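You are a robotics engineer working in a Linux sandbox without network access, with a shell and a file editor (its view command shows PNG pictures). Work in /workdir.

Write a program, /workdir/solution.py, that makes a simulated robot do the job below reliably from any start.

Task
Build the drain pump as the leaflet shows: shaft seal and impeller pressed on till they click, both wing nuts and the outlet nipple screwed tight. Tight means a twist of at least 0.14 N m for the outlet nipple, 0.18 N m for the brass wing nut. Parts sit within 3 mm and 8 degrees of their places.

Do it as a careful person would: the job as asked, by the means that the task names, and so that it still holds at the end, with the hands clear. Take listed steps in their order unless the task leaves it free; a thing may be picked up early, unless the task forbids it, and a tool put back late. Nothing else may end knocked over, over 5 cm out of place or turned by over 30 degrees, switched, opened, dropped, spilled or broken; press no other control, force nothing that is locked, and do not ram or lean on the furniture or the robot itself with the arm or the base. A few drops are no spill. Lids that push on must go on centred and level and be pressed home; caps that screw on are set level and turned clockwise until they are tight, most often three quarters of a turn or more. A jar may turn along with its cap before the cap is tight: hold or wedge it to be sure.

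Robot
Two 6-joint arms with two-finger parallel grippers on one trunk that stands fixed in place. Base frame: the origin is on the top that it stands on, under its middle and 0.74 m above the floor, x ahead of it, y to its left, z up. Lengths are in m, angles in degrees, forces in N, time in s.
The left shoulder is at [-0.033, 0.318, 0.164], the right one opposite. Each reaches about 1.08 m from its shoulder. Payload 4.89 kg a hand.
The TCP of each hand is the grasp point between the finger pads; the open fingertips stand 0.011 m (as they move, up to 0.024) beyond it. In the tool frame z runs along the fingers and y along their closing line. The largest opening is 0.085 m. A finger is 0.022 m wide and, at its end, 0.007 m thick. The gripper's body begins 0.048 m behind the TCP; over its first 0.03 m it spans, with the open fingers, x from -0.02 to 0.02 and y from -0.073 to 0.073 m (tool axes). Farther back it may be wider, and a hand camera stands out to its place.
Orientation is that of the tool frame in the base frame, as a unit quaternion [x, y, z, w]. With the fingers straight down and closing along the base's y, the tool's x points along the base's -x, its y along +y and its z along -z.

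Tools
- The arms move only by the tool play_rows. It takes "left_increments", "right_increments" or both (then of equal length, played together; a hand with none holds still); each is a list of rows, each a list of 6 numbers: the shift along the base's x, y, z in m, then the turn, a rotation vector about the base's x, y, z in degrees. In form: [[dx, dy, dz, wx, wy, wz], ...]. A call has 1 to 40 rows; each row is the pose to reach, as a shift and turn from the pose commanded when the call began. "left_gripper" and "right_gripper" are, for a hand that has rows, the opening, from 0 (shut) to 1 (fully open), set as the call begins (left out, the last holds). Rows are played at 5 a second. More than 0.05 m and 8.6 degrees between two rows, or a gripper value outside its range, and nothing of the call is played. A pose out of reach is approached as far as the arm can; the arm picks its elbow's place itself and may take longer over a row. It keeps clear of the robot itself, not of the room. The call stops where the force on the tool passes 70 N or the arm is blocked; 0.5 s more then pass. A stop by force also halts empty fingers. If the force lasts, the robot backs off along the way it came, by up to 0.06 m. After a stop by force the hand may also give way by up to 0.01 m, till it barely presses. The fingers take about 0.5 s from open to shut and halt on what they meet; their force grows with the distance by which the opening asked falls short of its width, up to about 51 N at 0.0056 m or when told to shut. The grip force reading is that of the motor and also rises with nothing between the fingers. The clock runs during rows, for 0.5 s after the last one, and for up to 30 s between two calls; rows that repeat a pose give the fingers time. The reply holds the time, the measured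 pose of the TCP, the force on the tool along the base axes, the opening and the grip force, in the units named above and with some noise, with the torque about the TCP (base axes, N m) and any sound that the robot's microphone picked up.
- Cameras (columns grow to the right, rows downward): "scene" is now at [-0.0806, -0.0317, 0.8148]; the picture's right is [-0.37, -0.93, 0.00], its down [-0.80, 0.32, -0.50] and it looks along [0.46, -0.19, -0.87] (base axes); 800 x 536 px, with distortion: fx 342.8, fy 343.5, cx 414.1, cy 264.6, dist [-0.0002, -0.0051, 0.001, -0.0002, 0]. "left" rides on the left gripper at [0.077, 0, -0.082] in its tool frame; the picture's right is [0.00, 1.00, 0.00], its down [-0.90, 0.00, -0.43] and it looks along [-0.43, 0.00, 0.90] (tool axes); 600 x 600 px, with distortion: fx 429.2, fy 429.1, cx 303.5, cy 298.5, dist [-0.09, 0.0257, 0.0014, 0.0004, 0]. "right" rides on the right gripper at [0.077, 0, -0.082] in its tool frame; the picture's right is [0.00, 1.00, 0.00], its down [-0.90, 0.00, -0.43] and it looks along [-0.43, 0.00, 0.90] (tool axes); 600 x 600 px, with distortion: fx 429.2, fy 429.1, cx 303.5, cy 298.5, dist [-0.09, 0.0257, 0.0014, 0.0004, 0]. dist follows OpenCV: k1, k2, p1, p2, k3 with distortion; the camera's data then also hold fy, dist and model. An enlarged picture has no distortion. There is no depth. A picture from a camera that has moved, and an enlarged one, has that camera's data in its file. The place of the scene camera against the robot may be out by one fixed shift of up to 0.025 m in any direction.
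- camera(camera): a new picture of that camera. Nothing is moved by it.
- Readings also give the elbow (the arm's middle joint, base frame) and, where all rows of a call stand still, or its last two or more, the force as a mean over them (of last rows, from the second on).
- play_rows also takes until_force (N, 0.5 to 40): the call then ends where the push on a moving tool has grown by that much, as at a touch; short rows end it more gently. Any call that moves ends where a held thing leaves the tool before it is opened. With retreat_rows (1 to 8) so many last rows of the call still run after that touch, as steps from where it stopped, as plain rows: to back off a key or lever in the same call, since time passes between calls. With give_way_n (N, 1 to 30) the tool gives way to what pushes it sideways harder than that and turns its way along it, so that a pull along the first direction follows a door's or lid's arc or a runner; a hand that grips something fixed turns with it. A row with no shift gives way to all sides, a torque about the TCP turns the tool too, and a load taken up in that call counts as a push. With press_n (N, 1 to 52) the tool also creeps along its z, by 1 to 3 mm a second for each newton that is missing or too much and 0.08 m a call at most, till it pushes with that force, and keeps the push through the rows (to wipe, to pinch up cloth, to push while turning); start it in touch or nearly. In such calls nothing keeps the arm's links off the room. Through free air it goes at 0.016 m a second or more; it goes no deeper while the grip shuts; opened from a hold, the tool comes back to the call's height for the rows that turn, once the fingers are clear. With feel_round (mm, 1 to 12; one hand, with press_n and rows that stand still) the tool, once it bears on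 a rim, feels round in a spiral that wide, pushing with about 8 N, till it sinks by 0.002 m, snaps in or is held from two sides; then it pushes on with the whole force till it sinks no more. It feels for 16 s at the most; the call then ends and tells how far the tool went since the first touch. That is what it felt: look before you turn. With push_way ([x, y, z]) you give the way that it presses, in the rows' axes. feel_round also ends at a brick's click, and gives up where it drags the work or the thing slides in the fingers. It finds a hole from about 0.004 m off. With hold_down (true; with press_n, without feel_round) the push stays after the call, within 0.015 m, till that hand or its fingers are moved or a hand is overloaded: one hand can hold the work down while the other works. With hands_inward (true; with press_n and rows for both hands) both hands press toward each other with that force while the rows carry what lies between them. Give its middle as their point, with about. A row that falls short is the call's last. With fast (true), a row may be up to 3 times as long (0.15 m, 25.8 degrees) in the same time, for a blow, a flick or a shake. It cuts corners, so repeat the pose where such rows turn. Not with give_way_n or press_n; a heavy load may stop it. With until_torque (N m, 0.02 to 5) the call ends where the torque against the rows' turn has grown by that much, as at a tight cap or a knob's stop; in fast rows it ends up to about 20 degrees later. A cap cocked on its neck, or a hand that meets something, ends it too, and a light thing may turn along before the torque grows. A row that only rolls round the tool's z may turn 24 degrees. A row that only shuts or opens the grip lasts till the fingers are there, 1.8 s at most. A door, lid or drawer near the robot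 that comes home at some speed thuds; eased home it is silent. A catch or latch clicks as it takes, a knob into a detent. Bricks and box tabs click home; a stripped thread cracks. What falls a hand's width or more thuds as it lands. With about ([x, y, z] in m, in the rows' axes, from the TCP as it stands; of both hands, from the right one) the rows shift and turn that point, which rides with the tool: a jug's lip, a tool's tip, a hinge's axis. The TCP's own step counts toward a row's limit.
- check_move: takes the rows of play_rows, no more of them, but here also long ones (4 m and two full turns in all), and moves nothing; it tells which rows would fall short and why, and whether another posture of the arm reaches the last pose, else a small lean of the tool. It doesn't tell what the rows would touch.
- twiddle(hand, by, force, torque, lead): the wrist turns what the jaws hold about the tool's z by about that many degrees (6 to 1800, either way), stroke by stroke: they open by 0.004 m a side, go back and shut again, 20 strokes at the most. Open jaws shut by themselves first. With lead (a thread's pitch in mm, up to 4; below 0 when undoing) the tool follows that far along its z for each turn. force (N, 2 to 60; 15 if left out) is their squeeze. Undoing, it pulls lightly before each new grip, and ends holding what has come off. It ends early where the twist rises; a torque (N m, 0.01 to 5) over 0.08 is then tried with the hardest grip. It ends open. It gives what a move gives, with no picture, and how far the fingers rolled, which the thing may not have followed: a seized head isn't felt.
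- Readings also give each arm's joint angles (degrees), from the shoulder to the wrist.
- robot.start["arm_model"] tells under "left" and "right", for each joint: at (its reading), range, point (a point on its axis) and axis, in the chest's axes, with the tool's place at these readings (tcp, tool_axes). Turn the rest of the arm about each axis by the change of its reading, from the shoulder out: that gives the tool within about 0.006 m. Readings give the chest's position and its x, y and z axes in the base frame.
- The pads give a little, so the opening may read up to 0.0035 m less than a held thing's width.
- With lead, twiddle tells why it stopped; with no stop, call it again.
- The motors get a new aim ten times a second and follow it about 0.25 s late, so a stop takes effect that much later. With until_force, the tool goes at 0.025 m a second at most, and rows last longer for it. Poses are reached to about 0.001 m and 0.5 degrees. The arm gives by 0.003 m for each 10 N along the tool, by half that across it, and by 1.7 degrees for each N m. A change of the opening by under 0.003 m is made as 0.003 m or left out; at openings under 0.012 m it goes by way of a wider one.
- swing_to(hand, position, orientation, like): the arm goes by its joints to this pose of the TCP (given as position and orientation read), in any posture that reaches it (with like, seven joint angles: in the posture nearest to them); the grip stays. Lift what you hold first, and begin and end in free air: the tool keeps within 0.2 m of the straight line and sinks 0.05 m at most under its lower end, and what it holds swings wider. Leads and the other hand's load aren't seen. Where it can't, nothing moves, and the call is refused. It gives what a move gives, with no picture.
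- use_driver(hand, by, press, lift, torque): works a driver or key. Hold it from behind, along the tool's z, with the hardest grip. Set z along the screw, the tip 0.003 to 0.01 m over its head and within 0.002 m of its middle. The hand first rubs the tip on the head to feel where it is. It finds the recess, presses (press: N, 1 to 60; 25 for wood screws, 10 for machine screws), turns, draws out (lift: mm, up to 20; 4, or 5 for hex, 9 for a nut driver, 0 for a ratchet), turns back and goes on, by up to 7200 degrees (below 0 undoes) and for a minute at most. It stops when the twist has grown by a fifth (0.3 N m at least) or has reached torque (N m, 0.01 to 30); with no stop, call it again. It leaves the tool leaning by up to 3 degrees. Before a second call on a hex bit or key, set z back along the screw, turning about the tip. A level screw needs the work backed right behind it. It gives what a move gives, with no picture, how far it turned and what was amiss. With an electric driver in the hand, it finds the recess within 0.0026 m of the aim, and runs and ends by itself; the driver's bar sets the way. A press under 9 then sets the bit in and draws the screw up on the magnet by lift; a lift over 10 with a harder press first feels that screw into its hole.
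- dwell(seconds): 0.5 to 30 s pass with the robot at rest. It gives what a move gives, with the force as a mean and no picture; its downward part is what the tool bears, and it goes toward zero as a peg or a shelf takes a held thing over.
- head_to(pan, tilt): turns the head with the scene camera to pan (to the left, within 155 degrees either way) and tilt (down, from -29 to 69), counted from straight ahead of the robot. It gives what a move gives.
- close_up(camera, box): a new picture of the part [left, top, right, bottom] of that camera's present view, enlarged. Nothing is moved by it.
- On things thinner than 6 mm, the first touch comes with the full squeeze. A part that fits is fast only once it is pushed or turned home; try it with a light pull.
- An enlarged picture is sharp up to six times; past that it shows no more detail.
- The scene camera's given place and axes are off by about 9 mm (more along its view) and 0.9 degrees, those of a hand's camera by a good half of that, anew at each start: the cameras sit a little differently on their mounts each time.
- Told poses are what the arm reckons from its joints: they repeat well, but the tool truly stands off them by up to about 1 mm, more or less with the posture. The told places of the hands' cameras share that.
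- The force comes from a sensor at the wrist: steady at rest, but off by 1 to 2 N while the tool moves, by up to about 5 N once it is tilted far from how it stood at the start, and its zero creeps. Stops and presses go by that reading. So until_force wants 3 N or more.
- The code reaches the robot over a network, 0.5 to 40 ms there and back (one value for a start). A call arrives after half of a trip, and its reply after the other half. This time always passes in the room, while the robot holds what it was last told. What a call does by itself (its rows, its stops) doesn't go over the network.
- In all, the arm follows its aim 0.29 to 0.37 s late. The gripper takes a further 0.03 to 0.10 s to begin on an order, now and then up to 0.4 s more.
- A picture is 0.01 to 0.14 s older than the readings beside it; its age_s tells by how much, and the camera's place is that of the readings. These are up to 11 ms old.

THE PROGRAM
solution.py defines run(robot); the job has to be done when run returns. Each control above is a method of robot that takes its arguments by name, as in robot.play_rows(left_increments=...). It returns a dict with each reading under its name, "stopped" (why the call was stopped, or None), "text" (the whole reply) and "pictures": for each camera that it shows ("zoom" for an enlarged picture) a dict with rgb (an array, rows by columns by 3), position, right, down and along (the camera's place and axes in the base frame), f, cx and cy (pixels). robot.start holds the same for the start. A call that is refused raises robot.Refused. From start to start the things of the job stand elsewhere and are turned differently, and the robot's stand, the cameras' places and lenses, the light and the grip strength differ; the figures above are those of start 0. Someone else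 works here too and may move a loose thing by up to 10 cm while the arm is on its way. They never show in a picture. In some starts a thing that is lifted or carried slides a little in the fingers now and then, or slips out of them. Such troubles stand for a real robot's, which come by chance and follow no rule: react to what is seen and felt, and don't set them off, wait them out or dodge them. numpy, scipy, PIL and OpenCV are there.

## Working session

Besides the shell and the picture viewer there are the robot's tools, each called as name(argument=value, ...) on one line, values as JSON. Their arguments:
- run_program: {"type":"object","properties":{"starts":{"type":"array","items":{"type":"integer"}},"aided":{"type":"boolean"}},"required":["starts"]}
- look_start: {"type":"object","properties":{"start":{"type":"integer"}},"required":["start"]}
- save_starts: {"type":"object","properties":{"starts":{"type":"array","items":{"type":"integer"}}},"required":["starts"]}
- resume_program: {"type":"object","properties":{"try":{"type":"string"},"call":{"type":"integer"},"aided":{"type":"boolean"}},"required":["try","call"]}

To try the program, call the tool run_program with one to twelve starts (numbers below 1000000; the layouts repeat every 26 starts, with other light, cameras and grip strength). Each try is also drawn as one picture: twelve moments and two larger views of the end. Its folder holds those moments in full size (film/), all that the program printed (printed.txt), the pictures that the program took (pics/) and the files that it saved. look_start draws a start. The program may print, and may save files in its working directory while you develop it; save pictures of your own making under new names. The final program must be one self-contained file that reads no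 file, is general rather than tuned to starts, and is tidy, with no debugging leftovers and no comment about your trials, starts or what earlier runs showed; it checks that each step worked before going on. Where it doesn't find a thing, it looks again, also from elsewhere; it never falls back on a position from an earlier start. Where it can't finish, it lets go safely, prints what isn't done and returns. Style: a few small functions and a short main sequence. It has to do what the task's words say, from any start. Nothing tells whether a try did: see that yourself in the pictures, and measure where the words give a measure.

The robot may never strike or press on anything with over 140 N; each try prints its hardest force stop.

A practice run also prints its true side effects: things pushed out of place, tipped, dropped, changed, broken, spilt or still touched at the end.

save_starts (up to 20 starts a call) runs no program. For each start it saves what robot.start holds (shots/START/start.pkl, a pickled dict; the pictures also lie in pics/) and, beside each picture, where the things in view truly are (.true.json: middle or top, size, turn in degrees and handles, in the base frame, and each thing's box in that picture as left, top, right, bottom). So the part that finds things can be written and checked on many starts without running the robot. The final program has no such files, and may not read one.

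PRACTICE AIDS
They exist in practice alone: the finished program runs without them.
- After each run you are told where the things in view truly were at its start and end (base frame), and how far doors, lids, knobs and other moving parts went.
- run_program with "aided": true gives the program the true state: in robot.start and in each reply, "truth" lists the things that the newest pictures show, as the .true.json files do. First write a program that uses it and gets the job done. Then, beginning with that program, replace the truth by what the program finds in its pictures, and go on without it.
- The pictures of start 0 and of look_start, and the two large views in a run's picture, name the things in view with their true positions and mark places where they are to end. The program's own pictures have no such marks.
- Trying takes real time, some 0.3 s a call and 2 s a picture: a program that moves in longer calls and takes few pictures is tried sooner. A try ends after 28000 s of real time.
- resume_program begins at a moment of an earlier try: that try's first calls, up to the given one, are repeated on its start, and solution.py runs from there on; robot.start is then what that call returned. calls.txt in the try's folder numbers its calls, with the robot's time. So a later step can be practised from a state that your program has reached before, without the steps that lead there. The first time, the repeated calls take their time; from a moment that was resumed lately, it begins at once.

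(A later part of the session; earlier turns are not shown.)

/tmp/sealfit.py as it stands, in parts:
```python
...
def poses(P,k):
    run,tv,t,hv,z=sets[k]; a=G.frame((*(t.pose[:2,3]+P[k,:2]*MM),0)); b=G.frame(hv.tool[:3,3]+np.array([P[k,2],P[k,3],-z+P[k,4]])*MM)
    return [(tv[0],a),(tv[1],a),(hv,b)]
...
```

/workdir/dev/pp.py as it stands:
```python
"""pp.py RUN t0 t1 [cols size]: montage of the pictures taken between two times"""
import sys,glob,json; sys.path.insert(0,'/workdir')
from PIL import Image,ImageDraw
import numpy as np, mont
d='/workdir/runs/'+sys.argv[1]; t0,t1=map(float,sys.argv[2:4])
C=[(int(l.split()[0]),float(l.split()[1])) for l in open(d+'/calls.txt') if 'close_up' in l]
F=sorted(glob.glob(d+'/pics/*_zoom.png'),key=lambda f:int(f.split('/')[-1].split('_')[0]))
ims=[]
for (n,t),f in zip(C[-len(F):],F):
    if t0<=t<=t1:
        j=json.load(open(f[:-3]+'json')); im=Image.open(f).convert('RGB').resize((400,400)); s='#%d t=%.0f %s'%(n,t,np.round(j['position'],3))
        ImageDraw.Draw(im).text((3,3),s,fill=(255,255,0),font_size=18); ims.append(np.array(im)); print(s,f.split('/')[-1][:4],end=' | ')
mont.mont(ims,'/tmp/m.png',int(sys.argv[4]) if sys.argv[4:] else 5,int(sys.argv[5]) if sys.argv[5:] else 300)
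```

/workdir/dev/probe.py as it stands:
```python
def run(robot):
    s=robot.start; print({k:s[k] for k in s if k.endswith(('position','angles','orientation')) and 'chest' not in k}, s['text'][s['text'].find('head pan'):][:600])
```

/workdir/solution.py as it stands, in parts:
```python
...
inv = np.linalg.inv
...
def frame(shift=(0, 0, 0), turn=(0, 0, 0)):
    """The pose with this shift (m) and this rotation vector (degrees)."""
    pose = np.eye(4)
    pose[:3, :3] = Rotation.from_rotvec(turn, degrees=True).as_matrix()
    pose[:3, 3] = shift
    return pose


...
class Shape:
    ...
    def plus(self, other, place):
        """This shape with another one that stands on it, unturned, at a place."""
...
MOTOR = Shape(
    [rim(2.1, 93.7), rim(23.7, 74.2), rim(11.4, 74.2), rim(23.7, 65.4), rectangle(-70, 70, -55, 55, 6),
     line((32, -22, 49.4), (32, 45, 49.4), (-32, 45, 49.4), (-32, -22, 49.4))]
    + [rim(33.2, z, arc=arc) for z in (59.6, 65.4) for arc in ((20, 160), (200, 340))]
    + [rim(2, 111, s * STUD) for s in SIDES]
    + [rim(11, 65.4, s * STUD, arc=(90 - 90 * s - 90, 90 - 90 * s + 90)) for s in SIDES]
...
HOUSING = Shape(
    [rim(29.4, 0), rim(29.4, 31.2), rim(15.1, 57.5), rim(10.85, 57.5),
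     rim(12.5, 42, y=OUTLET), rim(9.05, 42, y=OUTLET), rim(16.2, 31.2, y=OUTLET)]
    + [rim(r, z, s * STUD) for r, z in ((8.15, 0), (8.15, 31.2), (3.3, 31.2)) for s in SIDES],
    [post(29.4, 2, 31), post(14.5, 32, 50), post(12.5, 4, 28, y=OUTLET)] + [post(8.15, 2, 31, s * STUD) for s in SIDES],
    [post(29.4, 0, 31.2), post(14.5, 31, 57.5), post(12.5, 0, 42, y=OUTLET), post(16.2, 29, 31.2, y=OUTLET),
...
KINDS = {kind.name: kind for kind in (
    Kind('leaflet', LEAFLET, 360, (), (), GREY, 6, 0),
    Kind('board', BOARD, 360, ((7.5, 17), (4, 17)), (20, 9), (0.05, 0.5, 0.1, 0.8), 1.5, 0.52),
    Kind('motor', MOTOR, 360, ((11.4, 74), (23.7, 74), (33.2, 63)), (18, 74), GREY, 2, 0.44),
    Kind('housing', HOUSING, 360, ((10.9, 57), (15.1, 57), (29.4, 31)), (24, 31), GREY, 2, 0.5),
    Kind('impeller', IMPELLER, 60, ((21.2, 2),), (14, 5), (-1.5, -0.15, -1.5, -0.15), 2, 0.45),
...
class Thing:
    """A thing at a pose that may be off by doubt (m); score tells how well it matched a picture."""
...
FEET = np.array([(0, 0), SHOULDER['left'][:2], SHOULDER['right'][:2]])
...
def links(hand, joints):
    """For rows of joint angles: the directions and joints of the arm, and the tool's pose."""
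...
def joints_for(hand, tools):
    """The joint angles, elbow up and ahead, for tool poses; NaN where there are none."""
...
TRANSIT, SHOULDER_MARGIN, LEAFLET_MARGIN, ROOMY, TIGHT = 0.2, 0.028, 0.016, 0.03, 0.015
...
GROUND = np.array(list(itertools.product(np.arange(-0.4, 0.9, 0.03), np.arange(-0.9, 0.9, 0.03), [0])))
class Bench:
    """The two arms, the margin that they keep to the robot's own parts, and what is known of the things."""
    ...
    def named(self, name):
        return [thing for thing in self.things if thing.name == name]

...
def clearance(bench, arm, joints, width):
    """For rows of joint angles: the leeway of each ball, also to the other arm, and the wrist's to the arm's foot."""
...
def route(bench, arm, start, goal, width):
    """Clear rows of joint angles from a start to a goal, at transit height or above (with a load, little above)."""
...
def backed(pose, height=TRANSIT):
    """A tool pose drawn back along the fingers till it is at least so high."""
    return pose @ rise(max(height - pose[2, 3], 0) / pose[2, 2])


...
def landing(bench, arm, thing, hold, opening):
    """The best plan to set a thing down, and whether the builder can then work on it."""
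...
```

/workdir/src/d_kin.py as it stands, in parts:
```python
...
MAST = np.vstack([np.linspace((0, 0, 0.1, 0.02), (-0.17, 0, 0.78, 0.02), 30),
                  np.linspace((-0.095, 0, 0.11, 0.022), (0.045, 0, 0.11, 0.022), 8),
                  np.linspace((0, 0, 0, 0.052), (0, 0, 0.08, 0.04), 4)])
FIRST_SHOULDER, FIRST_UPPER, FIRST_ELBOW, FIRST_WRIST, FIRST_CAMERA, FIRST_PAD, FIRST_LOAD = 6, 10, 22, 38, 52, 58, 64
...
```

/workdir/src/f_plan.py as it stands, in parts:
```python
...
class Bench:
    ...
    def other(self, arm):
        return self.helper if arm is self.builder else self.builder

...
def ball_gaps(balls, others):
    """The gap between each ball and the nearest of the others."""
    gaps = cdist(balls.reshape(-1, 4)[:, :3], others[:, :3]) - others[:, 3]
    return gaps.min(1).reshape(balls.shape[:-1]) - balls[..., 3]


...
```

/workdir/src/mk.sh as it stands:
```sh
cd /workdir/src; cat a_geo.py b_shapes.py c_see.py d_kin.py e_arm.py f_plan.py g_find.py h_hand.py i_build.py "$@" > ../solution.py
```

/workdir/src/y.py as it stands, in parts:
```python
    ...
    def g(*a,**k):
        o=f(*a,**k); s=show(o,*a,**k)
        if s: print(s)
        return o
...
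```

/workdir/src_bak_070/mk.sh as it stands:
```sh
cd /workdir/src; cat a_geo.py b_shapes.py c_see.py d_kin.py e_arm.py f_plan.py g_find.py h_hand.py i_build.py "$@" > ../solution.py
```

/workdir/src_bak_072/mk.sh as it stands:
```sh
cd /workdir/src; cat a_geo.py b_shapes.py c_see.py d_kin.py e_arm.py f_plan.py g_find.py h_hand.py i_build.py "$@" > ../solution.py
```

View /workdir/runs/072_start160/film.png

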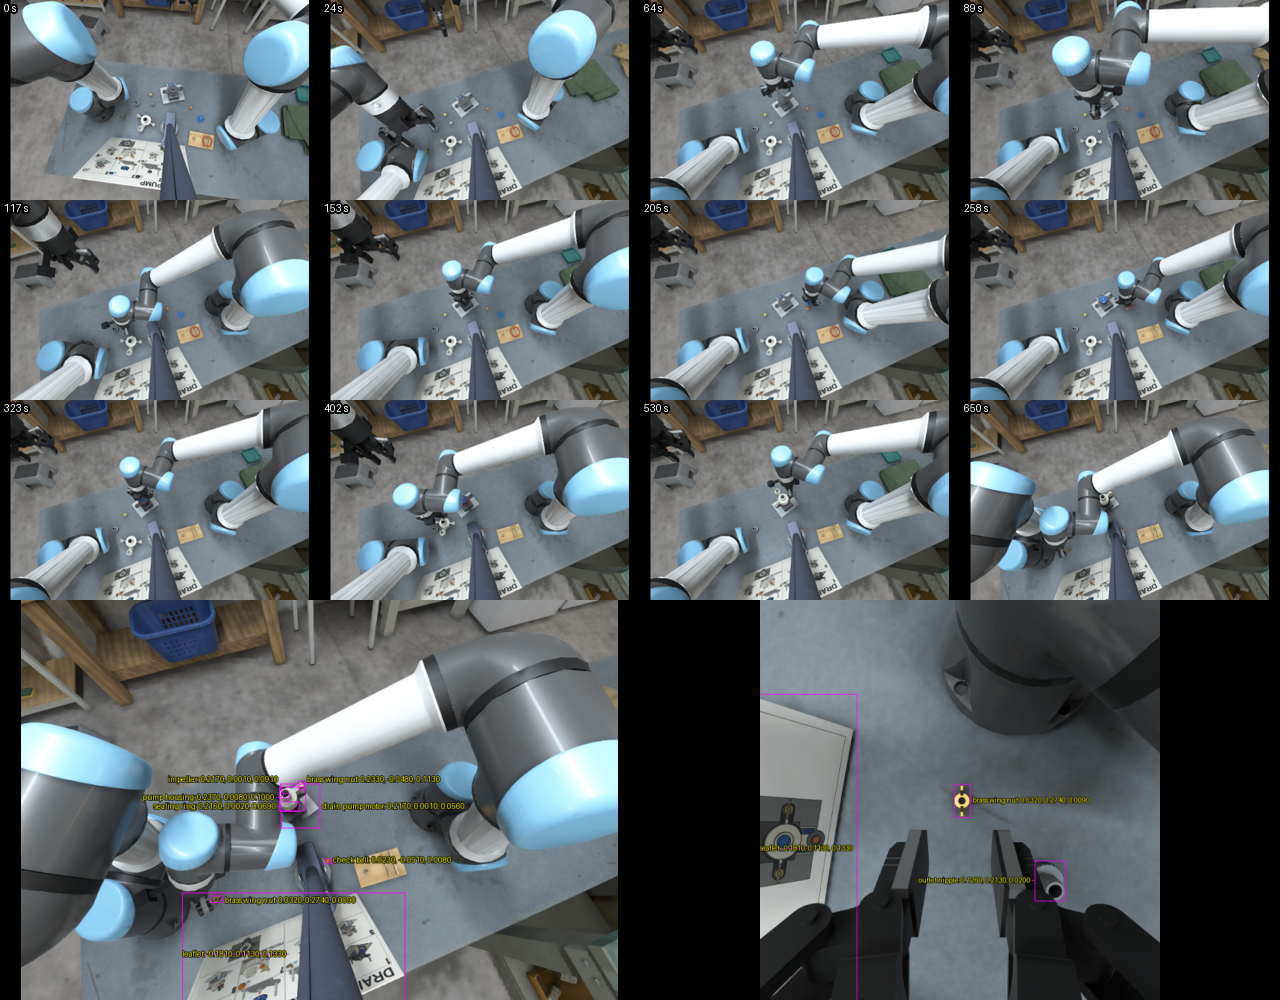

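```bash
cd /workdir; cmp solution.py runs/072_start160/solution.py && echo clean; tail -75 runs/072_start160/calls.txt | awk '{printf "%s:%s:%s ", $1,$2,substr($4,1,2)}'; cat src/d_kin.py; sed -n 180,254p src/f_plan.py
```

```text
clean
315:452.9:pl 316:454.4:pl 317:462.9:pl 318:463.9:pl 319:465.2:pl 320:466.3:pl 321:467.6:pl 322:468.6:pl 323:470.1:pl 324:472.0:pl 325:473.1:pl 326:476.6:pl 327:480.1:pl 328:480.1:cl 329:480.1:cl 330:480.7:cl 331:483.1:pl 332:484.2:pl 333:487.8:pl 334:490.9:pl 335:495.2:pl 336:498.4:pl 337:502.3:pl 338:505.4:pl 339:509.3:pl 340:512.3:pl 341:516.2:pl 342:519.3:pl 343:522.9:pl 344:526.4:pl 345:530.3:pl 346:533.8:pl 347:537.7:pl 348:540.7:pl 349:544.2:pl 350:546.1:pl 351:547.6:pl 352:552.3:pl 353:553.4:pl 354:556.6:pl 355:558.9:pl 356:560.0:pl 357:561.1:pl 358:562.3:pl 359:563.4:pl 360:564.5:pl 361:565.5:pl 362:570.5:pl 363:573.8:pl 364:577.1:pl 365:577.1:cl 366:577.1:cl 367:579.1:pl 368:581.0:pl 369:582.1:pl 370:585.6:pl 371:591.1:pl 372:594.1:pl 373:597.5:pl 374:600.7:pl 375:600.8:cl 376:600.8:cl 377:602.9:pl 378:604.8:pl 379:604.8:cl 380:606.8:pl 381:607.9:pl 382:609.4:pl 383:610.8:pl 384:610.9:cl 385:643.9:pl 386:645.4:pl 387:647.2:pl 388:649.1:pl 389:650.2:pl 

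# ---------------------------------------------------------------- the arms' geometry

UPPER, FORE, OFFSET, WRIST, FLANGE = 0.425, 0.392, 0.134, 0.1, 0.242
LIMITS = np.array([[-168, 168], [-92, 109], [12, 162], [-63, 270], [-167, 167], [-173, 173]])
OUTMOST = {'left': -30, 'right': -75}
HANDED = {'left': -1.0, 'right': 1.0}
SHOULDER = {'left': np.array([0.06, 0.42, 0.164]), 'right': np.array([0.06, -0.42, 0.164])}
FEET = np.array([(0, 0), SHOULDER['left'][:2], SHOULDER['right'][:2]])
CAMERA = np.array([0.077, 0, -0.082])
SIGHT = np.array([-0.43, 0, 0.903])
OPEN = 0.085
NOTHING = np.zeros((0, 4))
MAST = np.vstack([np.linspace((0, 0, 0.1, 0.02), (-0.17, 0, 0.78, 0.02), 30),
                  np.linspace((-0.095, 0, 0.11, 0.022), (0.045, 0, 0.11, 0.022), 8),
                  np.linspace((0, 0, 0, 0.052), (0, 0, 0.08, 0.04), 4)])
FIRST_SHOULDER, FIRST_UPPER, FIRST_ELBOW, FIRST_WRIST, FIRST_CAMERA, FIRST_PAD, FIRST_LOAD = 6, 10, 22, 38, 52, 58, 64


def links(hand, joints):
    """For rows of joint angles: the directions and joints of the arm, and the tool's pose."""
    q, s = np.radians(np.atleast_2d(joints)).T[:, :, None], HANDED[hand]
    out = np.c_[np.cos(q[0]), s * np.sin(q[0]), 0 * q[0]]
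    side, pitch = s * np.cross(UP, out), q[1] + q[2] - q[3]
    upper, fore, link, ahead = (np.sin(a) * out + np.cos(a) * UP
                                for a in (q[1], q[1] + q[2], pitch + np.pi / 2, pitch + np.pi))
    z = np.cos(q[4]) * side + np.sin(q[4]) * ahead
    x = np.cos(q[5]) * link + s * np.sin(q[5]) * np.cross(z, link)
    elbow = SHOULDER[hand] + UPPER * upper
    wrist = elbow + FORE * fore
    tool = np.tile(np.eye(4), (len(z), 1, 1))
    tool[:, :3] = np.stack([-x, -np.cross(z, x), z, wrist + OFFSET * side + WRIST * link + FLANGE * z], 2)
    return side, upper, link, elbow, wrist, tool


def joints_for(hand, tools):
    """The joint angles, elbow up and ahead, for tool poses; NaN where there are none."""
    tools, s = np.reshape(tools, (-1, 4, 4)), HANDED[hand]
    x, z = tools[:, :3, 0], tools[:, :3, 2]
    centre = tools[:, :3, 3] - FLANGE * z - SHOULDER[hand]
    with np.errstate(invalid='ignore'):
        turn = np.arctan2(centre[:, 1], centre[:, 0]) - s * np.arcsin(OFFSET / norm(centre[:, :2], axis=1))
        out = np.c_[np.cos(turn), np.sin(turn), 0 * turn]
        bend = np.arccos(dot(z, s * np.cross(UP, out)))
        pitch = np.arctan2(-dot(z, out), -z[:, 2])
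        link = np.cos(pitch)[:, None] * out - np.sin(pitch)[:, None] * UP
        ahead, above = dot(centre - WRIST * link, out), (centre - WRIST * link)[:, 2]
        elbow = np.arccos((ahead ** 2 + above ** 2 - UPPER ** 2 - FORE ** 2) / (2 * UPPER * FORE))
    shoulder = np.arctan2(ahead, above) - np.arctan2(FORE * np.sin(elbow), UPPER + FORE * np.cos(elbow))
    roll = np.arctan2(-s * dot(x, np.cross(z, link)), -dot(x, link))
    joints = np.degrees(np.c_[s * turn, shoulder, elbow, shoulder + elbow - pitch, bend, roll])
    joints[:, 0] = (joints[:, 0] + 180) % 360 - 180
    joints[~((joints > LIMITS[:, 0]) & (joints < LIMITS[:, 1])).all(1) | (dot(centre, out) < 0.12)] = np.nan
    return joints


def posture(turn, roll, radius, height):
    """Joint angles that hold the fingers straight down at this distance from the arm's foot."""
    joints = joints_for('right', frame((SHOULDER['right'][0] + radius, SHOULDER['right'][1], height)) @ DOWN)[0]
    return np.r_[turn, joints[1:5], roll]


def body(hand, joints, width=OPEN, load=NOTHING):
    """The arm as a chain of balls (x, y, z, radius) for rows of joint angles, and its load (balls in tool axes)."""
    side, _, link, elbow, wrist, tool = links(hand, joints)
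    base, flange = SHOULDER[hand] + 0 * side, wrist + OFFSET * side + WRIST * link
    limbs = ((base - 0.155 * UP, base - 0.155 * UP, 0.064, 1), (base - 0.1 * UP, base + 0.02 * UP, 0.06, 5),
             (base + 0.068 * side, base + 0.158 * side, 0.06, 4), (base + 0.138 * side, elbow + 0.138 * side, 0.05, 12),
             (elbow + 0.03 * side, elbow + 0.15 * side, 0.06, 4), (elbow, wrist, 0.04, 12),
             (wrist - 0.013 * side, wrist + 0.127 * side, 0.056, 4), (flange - 0.14 * link, flange, 0.04, 5),
             (flange - 0.025 * tool[:, :3, 2], flange + 0.14 * tool[:, :3, 2], 0.044, 5))
    half, tip = width / 2, fingertips(width)
    finger = ((0, 0.044 + 0.22 * width, -0.058, 0.018), (0, half + 0.014, -0.035, 0.018),
              (0, half + 0.004, tip - 0.024, 0.013),
              (-0.006, half + 0.003, tip - 0.006, 0.006), (0.006, half + 0.003, tip - 0.006, 0.006))
    gripper = np.vstack([(0.055, 0, -0.11, 0.022), (0.082, 0, -0.097, 0.02),
                         *((x, s * y, z, r) for x, y, z, r in finger for s in SIDES), load])
    centres = [np.linspace(a, b, count, axis=1) for a, b, _, count in limbs]
    centres = np.hstack(centres + [gripper[:, :3] @ tool[:, :3, :3].transpose(0, 2, 1) + tool[:, None, :3, 3]])
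    radii = np.concatenate([[r] * count for _, _, r, count in limbs] + [gripper[:, 3]])
    return np.dstack([centres, radii + 0 * centres[..., 0]])
def backed(pose, height=TRANSIT):
    """A tool pose drawn back along the fingers till it is at least so high."""
    return pose @ rise(max(height - pose[2, 3], 0) / pose[2, 2])


def way_down(pose):
    """Tool poses on the way in along the fingers, from transit height to a pose."""
    return [backed(pose), *(pose @ rise(-depth * MM) for depth in (120, 90, 60, 40, 20, 0))]


def go_straight(arm, goal, width=None):
    if (width or not alike(arm.pose, goal, 2 * MM, 1)) and arm.line(goal, 0.025, width=width):
        raise Trouble(f'the {arm.hand} hand met something')


def travel(bench, arm, goal, width=None):
    """Takes the tool to a pose: back along the fingers, across, and in along the fingers."""
    step = difference(arm.pose, goal)
    if norm(step[:2]) < 0.02 and norm(step[3:]) < 20 and not abs(joints_for(arm.hand, goal)[0, 5] - arm.joints[5]) > 30:
        go_straight(arm, goal, width)
        return arm.expect(goal)
    start, end = joints_for(arm.hand, [backed(arm.pose), backed(goal)])
    if np.isnan(end).any():
        arm.missed.append(goal)
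        raise Trouble(f'the {arm.hand} arm has no way in')
    if not arm.held or np.isnan(start).any():
        go_straight(arm, backed(arm.pose))
        start = arm.joints
    path = route(bench, arm, start, end, width or arm.width)
    path = kept_low(bench, arm, path) if arm.held else path
    first, last = links(arm.hand, path[[0, -1]])[-1]
    if arm.held:
        go_straight(arm, first)
        arm.expect(first)
    way_in = joints_for(arm.hand, [displaced(last, part * difference(last, goal)) for part in np.linspace(0, 1, 21)])
    arm.follow(np.vstack([path, way_in[np.isfinite(way_in[:, 0])]]), width)
    arm.expect(goal)


def turn_range(bench, arm):
    """How far an arm may turn on its foot. Its shoulder, which sweeps low, keeps off the tall things; the builder's
    stands still till the motor is located, and the helper turns outward only where it stays over the work's table."""
    now = arm.joints[0]
    if arm is bench.builder and bench.loose['motor'] > sum(thing.doubt < HEAD_DOUBT for thing in bench.named('motor')):
        return now - 2, now + 2
    turns = now + np.arange(-360, 361, 2)
    balls = body(arm.hand, posture(0, 0, *DRAWN_IN) + np.outer(turns, np.eye(6)[0]))
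    blocked = abs(turns) > LIMITS[0, 1]
    if arm is bench.helper:
        blocked |= (abs(turns - 20) > 110) | (turns < arm.outmost) & ~bench.in_front(balls[:, FIRST_UPPER - 1, :3])
    for thing in bench.named('motor') + bench.named('leaflet'):
        gaps = thing_gaps(thing, balls[:, FIRST_SHOULDER:FIRST_UPPER]).min(1)
        blocked |= gaps < min(SHOULDER_MARGIN, gaps[len(turns) // 2])
    return turns[blocked & (turns < now)].max() + 2, turns[blocked & (turns > now)].min() - 2


def sweep(arm, joints):
    """The balls of an arm on its direct way to some joint angles."""
    return body(arm.hand, np.linspace(arm.joints, joints, 12))


def waiting_places(bench, arm):
    """Joint angles at which an arm may wait, with their costs: as it stands, or drawn in and turned aside."""
    now, (low, high), others = arm.joints[0], turn_range(bench, arm), bench.other(arm).balls
    turns = np.unique(np.clip(np.r_[now, -150:151:15], low, high))
    joints = np.array([posture(turn, 0, *DRAWN_IN) for turn in turns])
    balls = body(arm.hand, joints, arm.width, arm.load)
    clear = leeway(bench, balls)[:, FIRST_UPPER + 2:].min(1) > 0
    clear &= ball_gaps(balls, others).min(1) > ROOMY
    cut_off = [ball_gaps(sweep(arm, place), others).min() < TIGHT for place in joints]
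    missed = sum(alike(pose, links(arm.hand, joints)[-1], 0.05, 20) for pose in arm.missed)
    costs = 0.3 + abs(turns - now) / 300 + 0.8 * np.array(cut_off) + 3 * missed
    places = [(0.0, arm.joints), *zip(costs[clear], joints[clear])]
    return [(cost + max(arm.outmost - place[0], 0) / 40, place) for cost, place in places]
```

```bash
cd /workdir && cp dev/probe.py solution.py
```

```text
(no output)
```

resume_program(try="072_start160", call=355)

```text
start 160: the program ran to its end; ended at 559 s after 0 calls; force stops 0; side effects: none; picture: runs/073_start160/film.png
truly, at the start (base frame, m): drain pump motor middle [0.216, 0.003, 0.056], turned 109.0 degrees; sealing ring middle [-0.047, -0.217, 0.022], turned 86.0 degrees; pump housing middle [0.008, 0.147, 0.029], turned -113.0 degrees; check ball middle [0.139, -0.119, 0.008], turned -85.0 degrees; shaft seal middle [0.132, 0.116, 0.006], turned 4.0 degrees; impeller middle [0.078, -0.182, 0.007], turned 168.0 degrees; brass wing nut middle [0.03, 0.284, 0.009], turned -79.0 degrees; brass wing nut middle [0.194, 0.14, 0.009], turned 52.0 degrees; outlet nipple middle [0.126, 0.213, 0.02], turned 129.0 degrees
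truly, at the end (base frame, m): drain pump motor middle [0.217, 0.001, 0.056], turned 109.0 degrees; pump housing middle [0.237, 0.008, 0.1], turned 109.0 degrees; check ball middle [0.023, -0.051, 0.008], turned 47.0 degrees; brass wing nut middle [0.03, 0.284, 0.009], turned -79.0 degrees; brass wing nut middle [0.233, -0.048, 0.113], turned 139.0 degrees; outlet nipple middle [0.126, 0.213, 0.02], turned 129.0 degrees; leaflet middle [-0.181, 0.113, 0.133], turned 90.0 degrees
{'left_position': [0.3265, 0.6137, 0.4201], 'left_orientation': [-0.499, 0.867, -0.001, 0.0], 'left_joint angles': [-60.1, -24.4, 0.0, 97.9, 73.6, 89.9, -0.2], 'right_position': [0.0752, 0.1977, 0.2006], 'right_orientation': [0.732, -0.652, -0.164, -0.108], 'right_joint angles': [71.1, 10.2, 0.0, 109.0, 138.2, 77.7, -23.4]} head pan, tilt: [-20.0, 68.7]
```

resume_program(try="072_start160", call=367)

```text
start 160: the program ran to its end; ended at 579 s after 0 calls; force stops 0; side effects: none; picture: runs/074_start160/film.png
truly, at the start (base frame, m): drain pump motor middle [0.216, 0.003, 0.056], turned 109.0 degrees; sealing ring middle [-0.047, -0.217, 0.022], turned 86.0 degrees; pump housing middle [0.008, 0.147, 0.029], turned -113.0 degrees; check ball middle [0.139, -0.119, 0.008], turned -85.0 degrees; shaft seal middle [0.132, 0.116, 0.006], turned 4.0 degrees; impeller middle [0.078, -0.182, 0.007], turned 168.0 degrees; brass wing nut middle [0.03, 0.284, 0.009], turned -79.0 degrees; brass wing nut middle [0.194, 0.14, 0.009], turned 52.0 degrees; outlet nipple middle [0.126, 0.213, 0.02], turned 129.0 degrees
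truly, at the end (base frame, m): drain pump motor middle [0.217, 0.001, 0.056], turned 109.0 degrees; sealing ring middle [0.216, 0.002, 0.069], turned 99.0 degrees; pump housing middle [0.237, 0.008, 0.1], turned 109.0 degrees; check ball middle [0.023, -0.051, 0.008], turned 47.0 degrees; impeller middle [0.217, 0.001, 0.091], turned -122.0 degrees; brass wing nut middle [0.03, 0.284, 0.009], turned -79.0 degrees; brass wing nut middle [0.233, -0.048, 0.113], turned 139.0 degrees; outlet nipple middle [0.126, 0.213, 0.02], turned 129.0 degrees; leaflet middle [-0.181, 0.113, 0.133], turned 90.0 degrees; small parts board middle [-0.045, -0.187, 0.01], turned 86.0 degrees
{'left_position': [0.0765, 0.22, 0.1995], 'left_orientation': [0.854, -0.477, -0.182, -0.102], 'left_joint angles': [49.1, -30.8, 0.0, 130.8, 76.1, 93.7, 171.6], 'right_position': [0.0085, -0.0944, 0.42], 'right_orientation': [-0.607, 0.794, 0.0, -0.001], 'right_joint angles': [74.9, -24.3, 0.0, 97.9, 73.5, 89.9, 0.1]} head pan, tilt: [-20.0, 68.7]
```

resume_program(try="072_start160", call=383)

```text
start 160: the program ran to its end; ended at 611 s after 0 calls; force stops 0; side effects: pump nut0 is still touched; picture: runs/075_start160/film.png
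truly, at the start (base frame, m): drain pump motor middle [0.216, 0.003, 0.056], turned 109.0 degrees; sealing ring middle [-0.047, -0.217, 0.022], turned 86.0 degrees; pump housing middle [0.008, 0.147, 0.029], turned -113.0 degrees; check ball middle [0.139, -0.119, 0.008], turned -85.0 degrees; shaft seal middle [0.132, 0.116, 0.006], turned 4.0 degrees; impeller middle [0.078, -0.182, 0.007], turned 168.0 degrees; brass wing nut middle [0.03, 0.284, 0.009], turned -79.0 degrees; brass wing nut middle [0.194, 0.14, 0.009], turned 52.0 degrees; outlet nipple middle [0.126, 0.213, 0.02], turned 129.0 degrees
truly, at the end (base frame, m): drain pump motor middle [0.217, 0.001, 0.056], turned 109.0 degrees; check ball middle [0.023, -0.051, 0.008], turned 47.0 degrees; brass wing nut middle [0.032, 0.274, 0.032], turned -79.0 degrees; outlet nipple middle [0.126, 0.213, 0.02], turned 129.0 degrees; leaflet middle [-0.181, 0.113, 0.133], turned 90.0 degrees
{'left_position': [0.3265, 0.6139, 0.4203], 'left_orientation': [-0.5, 0.866, 0.001, 0.002], 'left_joint angles': [-60.1, -24.5, 0.0, 98.0, 73.8, 90.0, -0.1], 'right_position': [0.0324, 0.2686, 0.0513], 'right_orientation': [0.625, 0.753, 0.132, -0.161], 'right_joint angles': [77.8, 31.5, 0.0, 106.6, 160.4, 80.8, 159.0]} head pan, tilt: [-20.0, 68.7]
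```

```bash
cd /workdir && sh src/mk.sh; sed -n 150,296p src/h_hand.py; sed -n 430,480p src/h_hand.py; python dev/pp.py 072_start160 560 650 4 300
```

```text
    turns: tuple = tuple(range(0, 360, 15))
    along: float = 0


GRIPS = {'motor': Grip(66.5, 46.7, 68, turns=(0, 180)), 'seal': Grip(3.3, 20, 34, squeeze=3.5),
         'impeller': Grip(1.5, 41.6, 56, turns=tuple(range(30, 360, 60))), 'ring': Grip(1.5, 6.7, 14, aside=25.5),
         'housing': Grip(36, 30.1, 46), 'nut': Grip(2, 14.4, 28, turns=(0, 180, 15, -15, 165, 195)),
         'ball': Grip(1, 16, 30), 'nipple': Grip(18, 17.8, 32)}
SPARE_GRIPS = {'nut': (Grip(11.2, 2.8, 14, turns=(0, 180), along=14), Grip(5, 32, 42, turns=(90, 270), along=12)),
               'ball': (Grip(1, 16, 23), Grip(10.3, 15.3, 26)), 'seal': (Grip(3.3, 20, 27, squeeze=3.5),)}
TIPPED_GRIPS = {'seal': Grip(1, 20, 34, squeeze=3.5, turns=(90, 270), along=9),
                'nut': Grip(1.2, 31, 46, turns=(90, 270), along=13),
                'nipple': Grip(9, 33.8, 48, turns=(90, 270), along=8)}
UPRIGHT, TILTS, STEEPEST = (0,), (0, 12, -12, 24, -24, 35, -35, 45, -45), 65


def grasp(grip, turn=0, tilt=0):
    """The tool's pose on a part; tilted, it leans about the closing line with its lower corner kept at height."""
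    return (spin(turn) @ frame((0, grip.aside * MM, (grip.tips + 6 * abs(np.sin(np.radians(tilt)))) * MM)) @ DOWN
            @ frame(turn=(0, tilt, 0)) @ frame((5 * MM * np.sign(tilt), 0, -fingertips(grip.width * MM))))


def footing(thing, grip):
    """The pose that a grip is taken on: the thing's own, or an upright one under a place on its axis."""
    x, y, _ = carry(thing.pose, UP * grip.along * MM)
    return frame((x, y, thing.bottom[2]), (0, 0, heading(thing.pose))) if grip.along else thing.pose


def grip_plan(bench, arm, thing, grip, tilts, spare):
    """A plan to take a thing by a grip, such that it can be set down upright; or None."""
    ways = list(itertools.product(grip.turns, tilts))
    grasps = np.array([grasp(grip, turn, tilt) for turn, tilt in ways])
    costs = np.array([abs(tilt) / 20 + (thing.name in ('nut', 'ring') and turn % 180 > 0) for turn, tilt in ways])
    if thing.name == 'ring' and bench.named('board'):
        grasps = spin(heading(bench.named('board')[0].pose) - heading(thing.pose) + 90) @ grasps
    if thing.name == 'housing' and bench.pump and arm is bench.builder:
        costs += np.nan_to_num(abs(joints_for(arm.hand, bench.pump.pose @ rise(0.08) @ grasps)[:, 5]) / 200, nan=9)
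    poses = footing(thing, grip) @ grasps
    camera_side, _, from_foot = (thing.pose[:3, 2] @ poses[:, :3, :3]).T
    costs[(poses[:, 2, 2] > -0.6) | (from_foot > 0.7) | thing.tipped & (camera_side < 0)] = np.nan
    options = [way_down(pose) for pose in poses]
    sight = np.pad(np.linspace(CAMERA, (0, 0, 0), 8), ((0, 0), (0, 1)))
    plan = choose(bench, arm, options, costs, grip.opening * MM, sight, spare)
    if not plan or plan.cost > MISS_COST:
        plan = choose(bench, arm, options, costs, grip.opening * MM, NOTHING, spare)
    return plan and plan._replace(grip=grip)


def grips(thing):
    """The grips that a thing allows as it stands or lies, the best first."""
    if not thing.tipped:
        return [GRIPS[thing.name], *SPARE_GRIPS.get(thing.name, ())]
    grip = TIPPED_GRIPS.get(thing.name)
    axis = grip and (carry(thing.pose, UP * grip.along * MM) - thing.bottom)[2] / MM
    return [grip._replace(tips=tips) for tips in np.arange(grip.tips, max(axis, grip.tips + 1), 3)] if grip else []


def grasp_plan(bench, arm, thing, tilts, roughly=False):
    """A plan to grasp a thing: upright by its usual grip, else by any that it allows; or None.

    Roughly, the small things round it are left out till they are seen from close by.
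    Where room is tight, the fingertips may come right up to the leaflet."""
    spare = [other for other in bench.things if other is thing or (thing.name, other.name) == ('ring', 'board')
             or (bench.margin == TIGHT if other.name == 'leaflet' else roughly and other.doubt > CLOSE_DOUBT)]
    plans = (grip_plan(bench, arm, thing, grip, tilts, spare) for grip in grips(thing)
             if grip is GRIPS[thing.name] or tilts != UPRIGHT)
    return next(filter(None, plans), None)


def inspect(bench, arm, thing):
    """Measures a thing that a hand's camera is near; gives the view of it, or forgets it if it is not there."""
    view = bench.look_at(arm, thing, 0.025)
    if not locate([view], thing, 0.022, range(0, thing.kind.period or 1, 5), needs=0.52):
        bench.mistaken.append(thing.at(thing.pose))
        lose(bench, thing)
        raise Trouble(f'the {thing.name} was not where it had been seen')
    return view


def look_over(bench, plan, thing):
    """Hovers over a thing and measures it and its neighbours; gives the view of it."""
    go(bench, plan, plan.poses[-1] @ rise(-0.09), plan.grip.opening * MM)
    wide = bench.look(plan.arm)
    for other in bench.things:
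        neighbour = other.name not in ('leaflet', thing.name) and apart(other.pose, thing.pose) < 0.15
        if neighbour and other.doubt > CLOSE_DOUBT:
            track([wide], other, 0.015, (-5, 0, 5))
    return inspect(bench, plan.arm, thing)


def reach_round(arm, thing, goal):
    """Lowers the open fingers round a thing, feeling for anything in their way."""
    last = np.r_[3 * MM * goal[:3, 2], 0, 0, 0]
    if arm.line(goal @ rise(-3 * MM), 0.005, until_force=8) or arm.shift(last):
        arm.missed.append(goal)
        raise Trouble(f'the fingers met something at the {thing.name}')
    arm.expect(goal)


def reach_deeper(arm):
    """Draws the finger inside the ring off the rail under it, and goes down while there is room; gives how far."""
    arm.shift(np.r_[-5 * MM * arm.pose[:3, 1], 0, 0, 0])
    height = arm.pose[2, 3]
    if arm.lift(-7 * MM, 0.0025, until_force=4):
        arm.lift(1.1 * MM)
    return height - arm.pose[2, 3]


def close_on(arm, thing, grip):
    """Shuts the fingers on a thing; slowly on a lying one, which may roll in them to its usual width."""
    for width in np.arange(grip.width - 2, max(grip.width - grip.squeeze, 13), -4) if thing.tipped else ():
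        arm.grip(width * MM)
    if arm.grip((grip.width - grip.squeeze) * MM):
        arm.lift(1.1 * MM, width=arm.asked)
    if not min(grip.width, GRIPS[thing.name].width) - 3.5 < arm.width / MM < grip.width + 3.5:
        arm.grip(grip.opening * MM)
        raise Trouble(f'the fingers missed the {thing.name}')


def take(bench, plan, thing, tilts):
    """Picks a thing up after a look from above and one from just over it."""
    arm, views = plan.arm, [look_over(bench, plan, thing)]
    plan = grasp_plan(bench, arm, thing, tilts)
    if not plan:
        raise Trouble(f'there is no room for the fingers round the {thing.name}')
    grip, height = plan.grip, 2 * thing.shape.radius if thing.tipped else thing.shape.height
    on_thing = inv(footing(thing, grip)) @ plan.poses[-1]
    over = (height + (9 - grip.tips) * MM) / -on_thing[2, 2]
    go(bench, plan, plan.poses[-1] @ rise(-over), grip.opening * MM)
    views.append(bench.look_at(arm, thing, 0.01))
    if not locate(views, thing, 0.004):
        raise Trouble(f'the {thing.name} was not under the hand')
    reach_round(arm, thing, footing(thing, grip) @ on_thing)
    if thing.name == 'ring':
        on_thing = rise(-reach_deeper(arm)) @ on_thing
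    if thing.tipped:
        on_thing = inv(thing.pose) @ arm.pose
    close_on(arm, thing, grip)
    bench.things.remove(thing)
    bench.loose[thing.name] -= 1
    arm.held, arm.hold, arm.opening = thing, inv(on_thing), grip.opening * MM
    arm.line(arm.pose @ rise(-0.025), 0.01)
    check_hold(bench, arm)


def release(arm):
    """Opens the fingers and draws them back; gives the thing that they held."""
    if arm.calibrated:
        inspect(bench, arm, thing)
    else:
        calibrate(bench, arm)


def make_handy(bench, name):
    """Gives a thing of this name, standing where the builder can work on it."""
    for _ in range(6):
        bench.margin = ROOMY
        survey(bench, [name])
        things = sorted(bench.named(name), key=lambda thing: apart(thing.pose, bench.builder.pose))
        if not things:
            bench.mistaken.clear()
            raise Trouble(f'found no {name}')
        handy = next((thing for thing in things if suits(bench, thing)), None)
        if not handy:
            relocate(bench, things[0])
        elif bench.builder.calibrated:
            return handy
        else:
            calibrate(bench, bench.builder)
    raise Trouble(f'the {name} could not be brought within reach')


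def fetch(bench, name):
    """Gets a part upright into the builder's hand."""
    part = make_handy(bench, name)
    take(bench, grasp_plan(bench, bench.builder, part, UPRIGHT, roughly=True), part, UPRIGHT)
#365 t=577 [0.11  0.167 0.152] 409_ | #366 t=577 [0.11  0.167 0.152] 410_ | #375 t=601 [0.031 0.28  0.217] 420_ | #376 t=601 [0.031 0.28  0.217] 421_ | #379 t=605 [0.026 0.305 0.158] 424_ | #384 t=611 [0.026 0.305 0.157] 429_ | 
```

```bash
cd /workdir && cat > dev/t160.py <<'E'
import time
exec(open('/workdir/solution.py').read())
def mk(ql,qr,things,wl=.085,wr=.0144):
    class R:
        Refused=Exception; start={}
    for h,q,w in (('left',ql,wl),('right',qr,wr)):
        p=links(h,q)[-1][0]; R.start.update({h+'_position':p[:3,3],h+'_orientation':Rotation.from_matrix(p[:3,:3]).as_quat(),h+'_width':w,h+'_joint angles':np.insert(q,2,0)})
    b=Bench(R); b.helper.outmost=-30; b.builder.outmost=-75
    for n,x,y,t,d in things: b.things.append(Thing(KINDS[n],frame((x,y,0),(0,0,t)),d))
    b.pump=b.named('motor')[0]; b.pump.shape=MOTOR.plus(HOUSING,(0,0,.0712))
    b.loose={n:len(b.named(n)) for n in KINDS}; return b
TH=[('motor',.217,.001,109,.002),('leaflet',-.181,.113,90,.012),('nipple',.126,.213,0,.002),('ball',.139,-.119,0,.012),('board',-.042,-.147,86,.012)]
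b=mk(np.array([-60.1,-24.5,98,73.8,90,0]),np.array([77.8,31.5,106.6,160.4,80.8,159.]),TH)
feet=np.array([(.008,.147),(.03,.284),(.194,.14),(.28,.05),(.28,-.05),(.139,-.119),(.078,-.182),(-.08,-.25),(-.086,.32)])
sides = ConvexHull(np.vstack([FEET, feet])).equations; b.ground = GROUND[(GROUND[:, :2] @ sides[:, :2].T + sides[:, 2] < -0.02).all(1)]
a=b.builder; nut=Thing(KINDS['nut'],frame((.032,.274,.023),(0,0,-79)),.002); a.held,a.hold,a.opening,a.asked=nut,inv(a.pose)@nut.pose,.028,.008
if __name__=='__main__':
  st=joints_for('right',backed(a.pose))[0]; c=clearance(b,a,st,a.width)[0]; print('start',st.round(),c.min().round(3),c.argsort()[:5],np.sort(c)[:5].round(3))
  for m in (ROOMY,TIGHT):
    b.margin=m; a.missed=[]
    for k in range(4):
        t=time.time(); plan,good=landing(b,a,nut,a.hold,a.opening); end=joints_for('right',backed(plan.poses[-1]))[0]
        try: p=route(b,a,st,end,a.width); r=len(p)
        except Trouble as e: r=e
        print(m,good,plan.poses[-1][:3,3].round(2),end.round(),plan.wait.round(),r,round(time.time()-t,1))
E
python dev/t160.py
```

```text
start [ 75.  11. 110. 142.  80. 156.] 0.011 [53 47 52 42 48] [0.011 0.014 0.016 0.018 0.019]
0.03 True [0.11 0.11 0.04] [ 56. -12. 131. 136.  73. 138.] [-60. -24.  98.  74.  90.   0.] 18 1.4
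0.03 True [0.11 0.11 0.04] [ 56. -12. 131. 136.  73. 138.] [-60. -24.  98.  74.  90.   0.] 18 1.3
0.03 True [0.11 0.11 0.04] [ 56. -12. 131. 136.  73. 138.] [-60. -24.  98.  74.  90.   0.] 18 1.3
0.03 True [0.11 0.11 0.04] [ 56. -12. 131. 136.  73. 138.] [-60. -24.  98.  74.  90.   0.] 18 1.3
0.015 True [-0.02  0.21  0.04] [100.  23.  88. 111. 114. -90.] [-60. -24.  98.  74.  90.   0.] the right arm has no free way 4.7
0.015 True [-0.02  0.21  0.04] [100.  23.  88. 111. 114. -90.] [-60. -24.  98.  74.  90.   0.] the right arm has no free way 3.5
0.015 True [-0.02  0.21  0.04] [100.  23.  88. 111. 114. -90.] [-60. -24.  98.  74.  90.   0.] the right arm has no free way 4.4
0.015 True [-0.02  0.21  0.04] [100.  23.  88. 111. 114. -90.] [-60. -24.  98.  74.  90.   0.] the right arm has no free way 4.1
```

```bash
cd /workdir && grep -n "def alike" -A5 src/a_geo.py; grep -n "missed" src/*.py | grep -v "y.py"; sed -n 1,36p src/e_arm.py; cat > dev/t160b.py <<'E'
exec(open('dev/t160.py').read().split("if __name__")[0])
for ql,qr,h in (((-60.1,-24.4,97.9,73.6,89.9,-.2),(71.1,10.2,109,138.2,77.7,-23.4),'right'),((49.1,-30.8,130.8,76.1,93.7,171.6),(74.9,-24.3,97.9,73.5,89.9,.1),'left')):
    b=mk(np.array(ql),np.array(qr),TH,.028,.028); a=b.builder if h=='right' else b.helper
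    B=a.balls; g=ball_gaps(B,MAST); o=ball_gaps(B,b.other(a).balls); own=ball_gaps(B[FIRST_WRIST:],B[:FIRST_ELBOW])
    print(h,'mast',g.min().round(3),g.argmin(),'other',o.min().round(3),o.argmin(),'own',own.min().round(3),own.argmin()+FIRST_WRIST)
E
python dev/t160b.py
```

```text
82:def alike(pose, others, distance, degrees):
83-    step = difference(pose, others)
84-    return (norm(step[..., :3], axis=-1) < distance) & (norm(step[..., 3:], axis=-1) < degrees)
85-
86-
87-def displaced(pose, row):
src/e_arm.py:10:        self.outmost, self.missed = min(self.joints[0], OUTMOST[hand]), []
src/e_arm.py:83:                self.missed.append(rows[-1])
src/e_arm.py:91:            self.missed.append(goal)
src/f_plan.py:159:    arm.missed.append(ends[1])
src/f_plan.py:203:        arm.missed.append(goal)
src/f_plan.py:250:    missed = sum(alike(pose, links(arm.hand, joints)[-1], 0.05, 20) for pose in arm.missed)
src/f_plan.py:251:    costs = 0.3 + abs(turns - now) / 300 + 0.8 * np.array(cut_off) + 3 * missed
src/f_plan.py:269:    costs += MISS_COST * sum(alike(pose, options[:, -1], 0.1, 20) for pose in arm.missed)
src/h_hand.py:244:        arm.missed.append(goal)
src/h_hand.py:266:        raise Trouble(f'the fingers missed the {thing.name}')


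# ---------------------------------------------------------------- driving an arm

class Arm:
    def __init__(self, robot, hand):
        self.robot, self.hand, self.reply = robot, hand, robot.start
        self.mount, self.calibrated, self.clicks = np.zeros(6), False, 0
        self.held, self.hold, self.asked, self.opening = None, None, OPEN, OPEN
        self.outmost, self.missed = min(self.joints[0], OUTMOST[hand]), []

    def reading(self, name):
        return np.array(self.reply[f'{self.hand}_{name}'])

    @property
    def pose(self):
        return frame(self.reading('position'), Rotation.from_quat(self.reading('orientation')).as_rotvec(degrees=True))

    @property
    def joints(self):
        return np.delete(self.reading('joint angles'), 2)

    @property
    def width(self):
        return float(self.reading('width'))

    @property
    def holding(self):
        """Whether the held thing still keeps the fingers apart."""
        return self.held is not None and self.width > self.asked + 0.8 * MM

    @property
    def load(self):
        return NOTHING if self.held is None else self.held.at(self.hold).balls

    @property
right mast 0.064 42 other 0.037 47 own 0.246 42
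left mast 0.154 55 other 0.179 47 own 0.082 61
```

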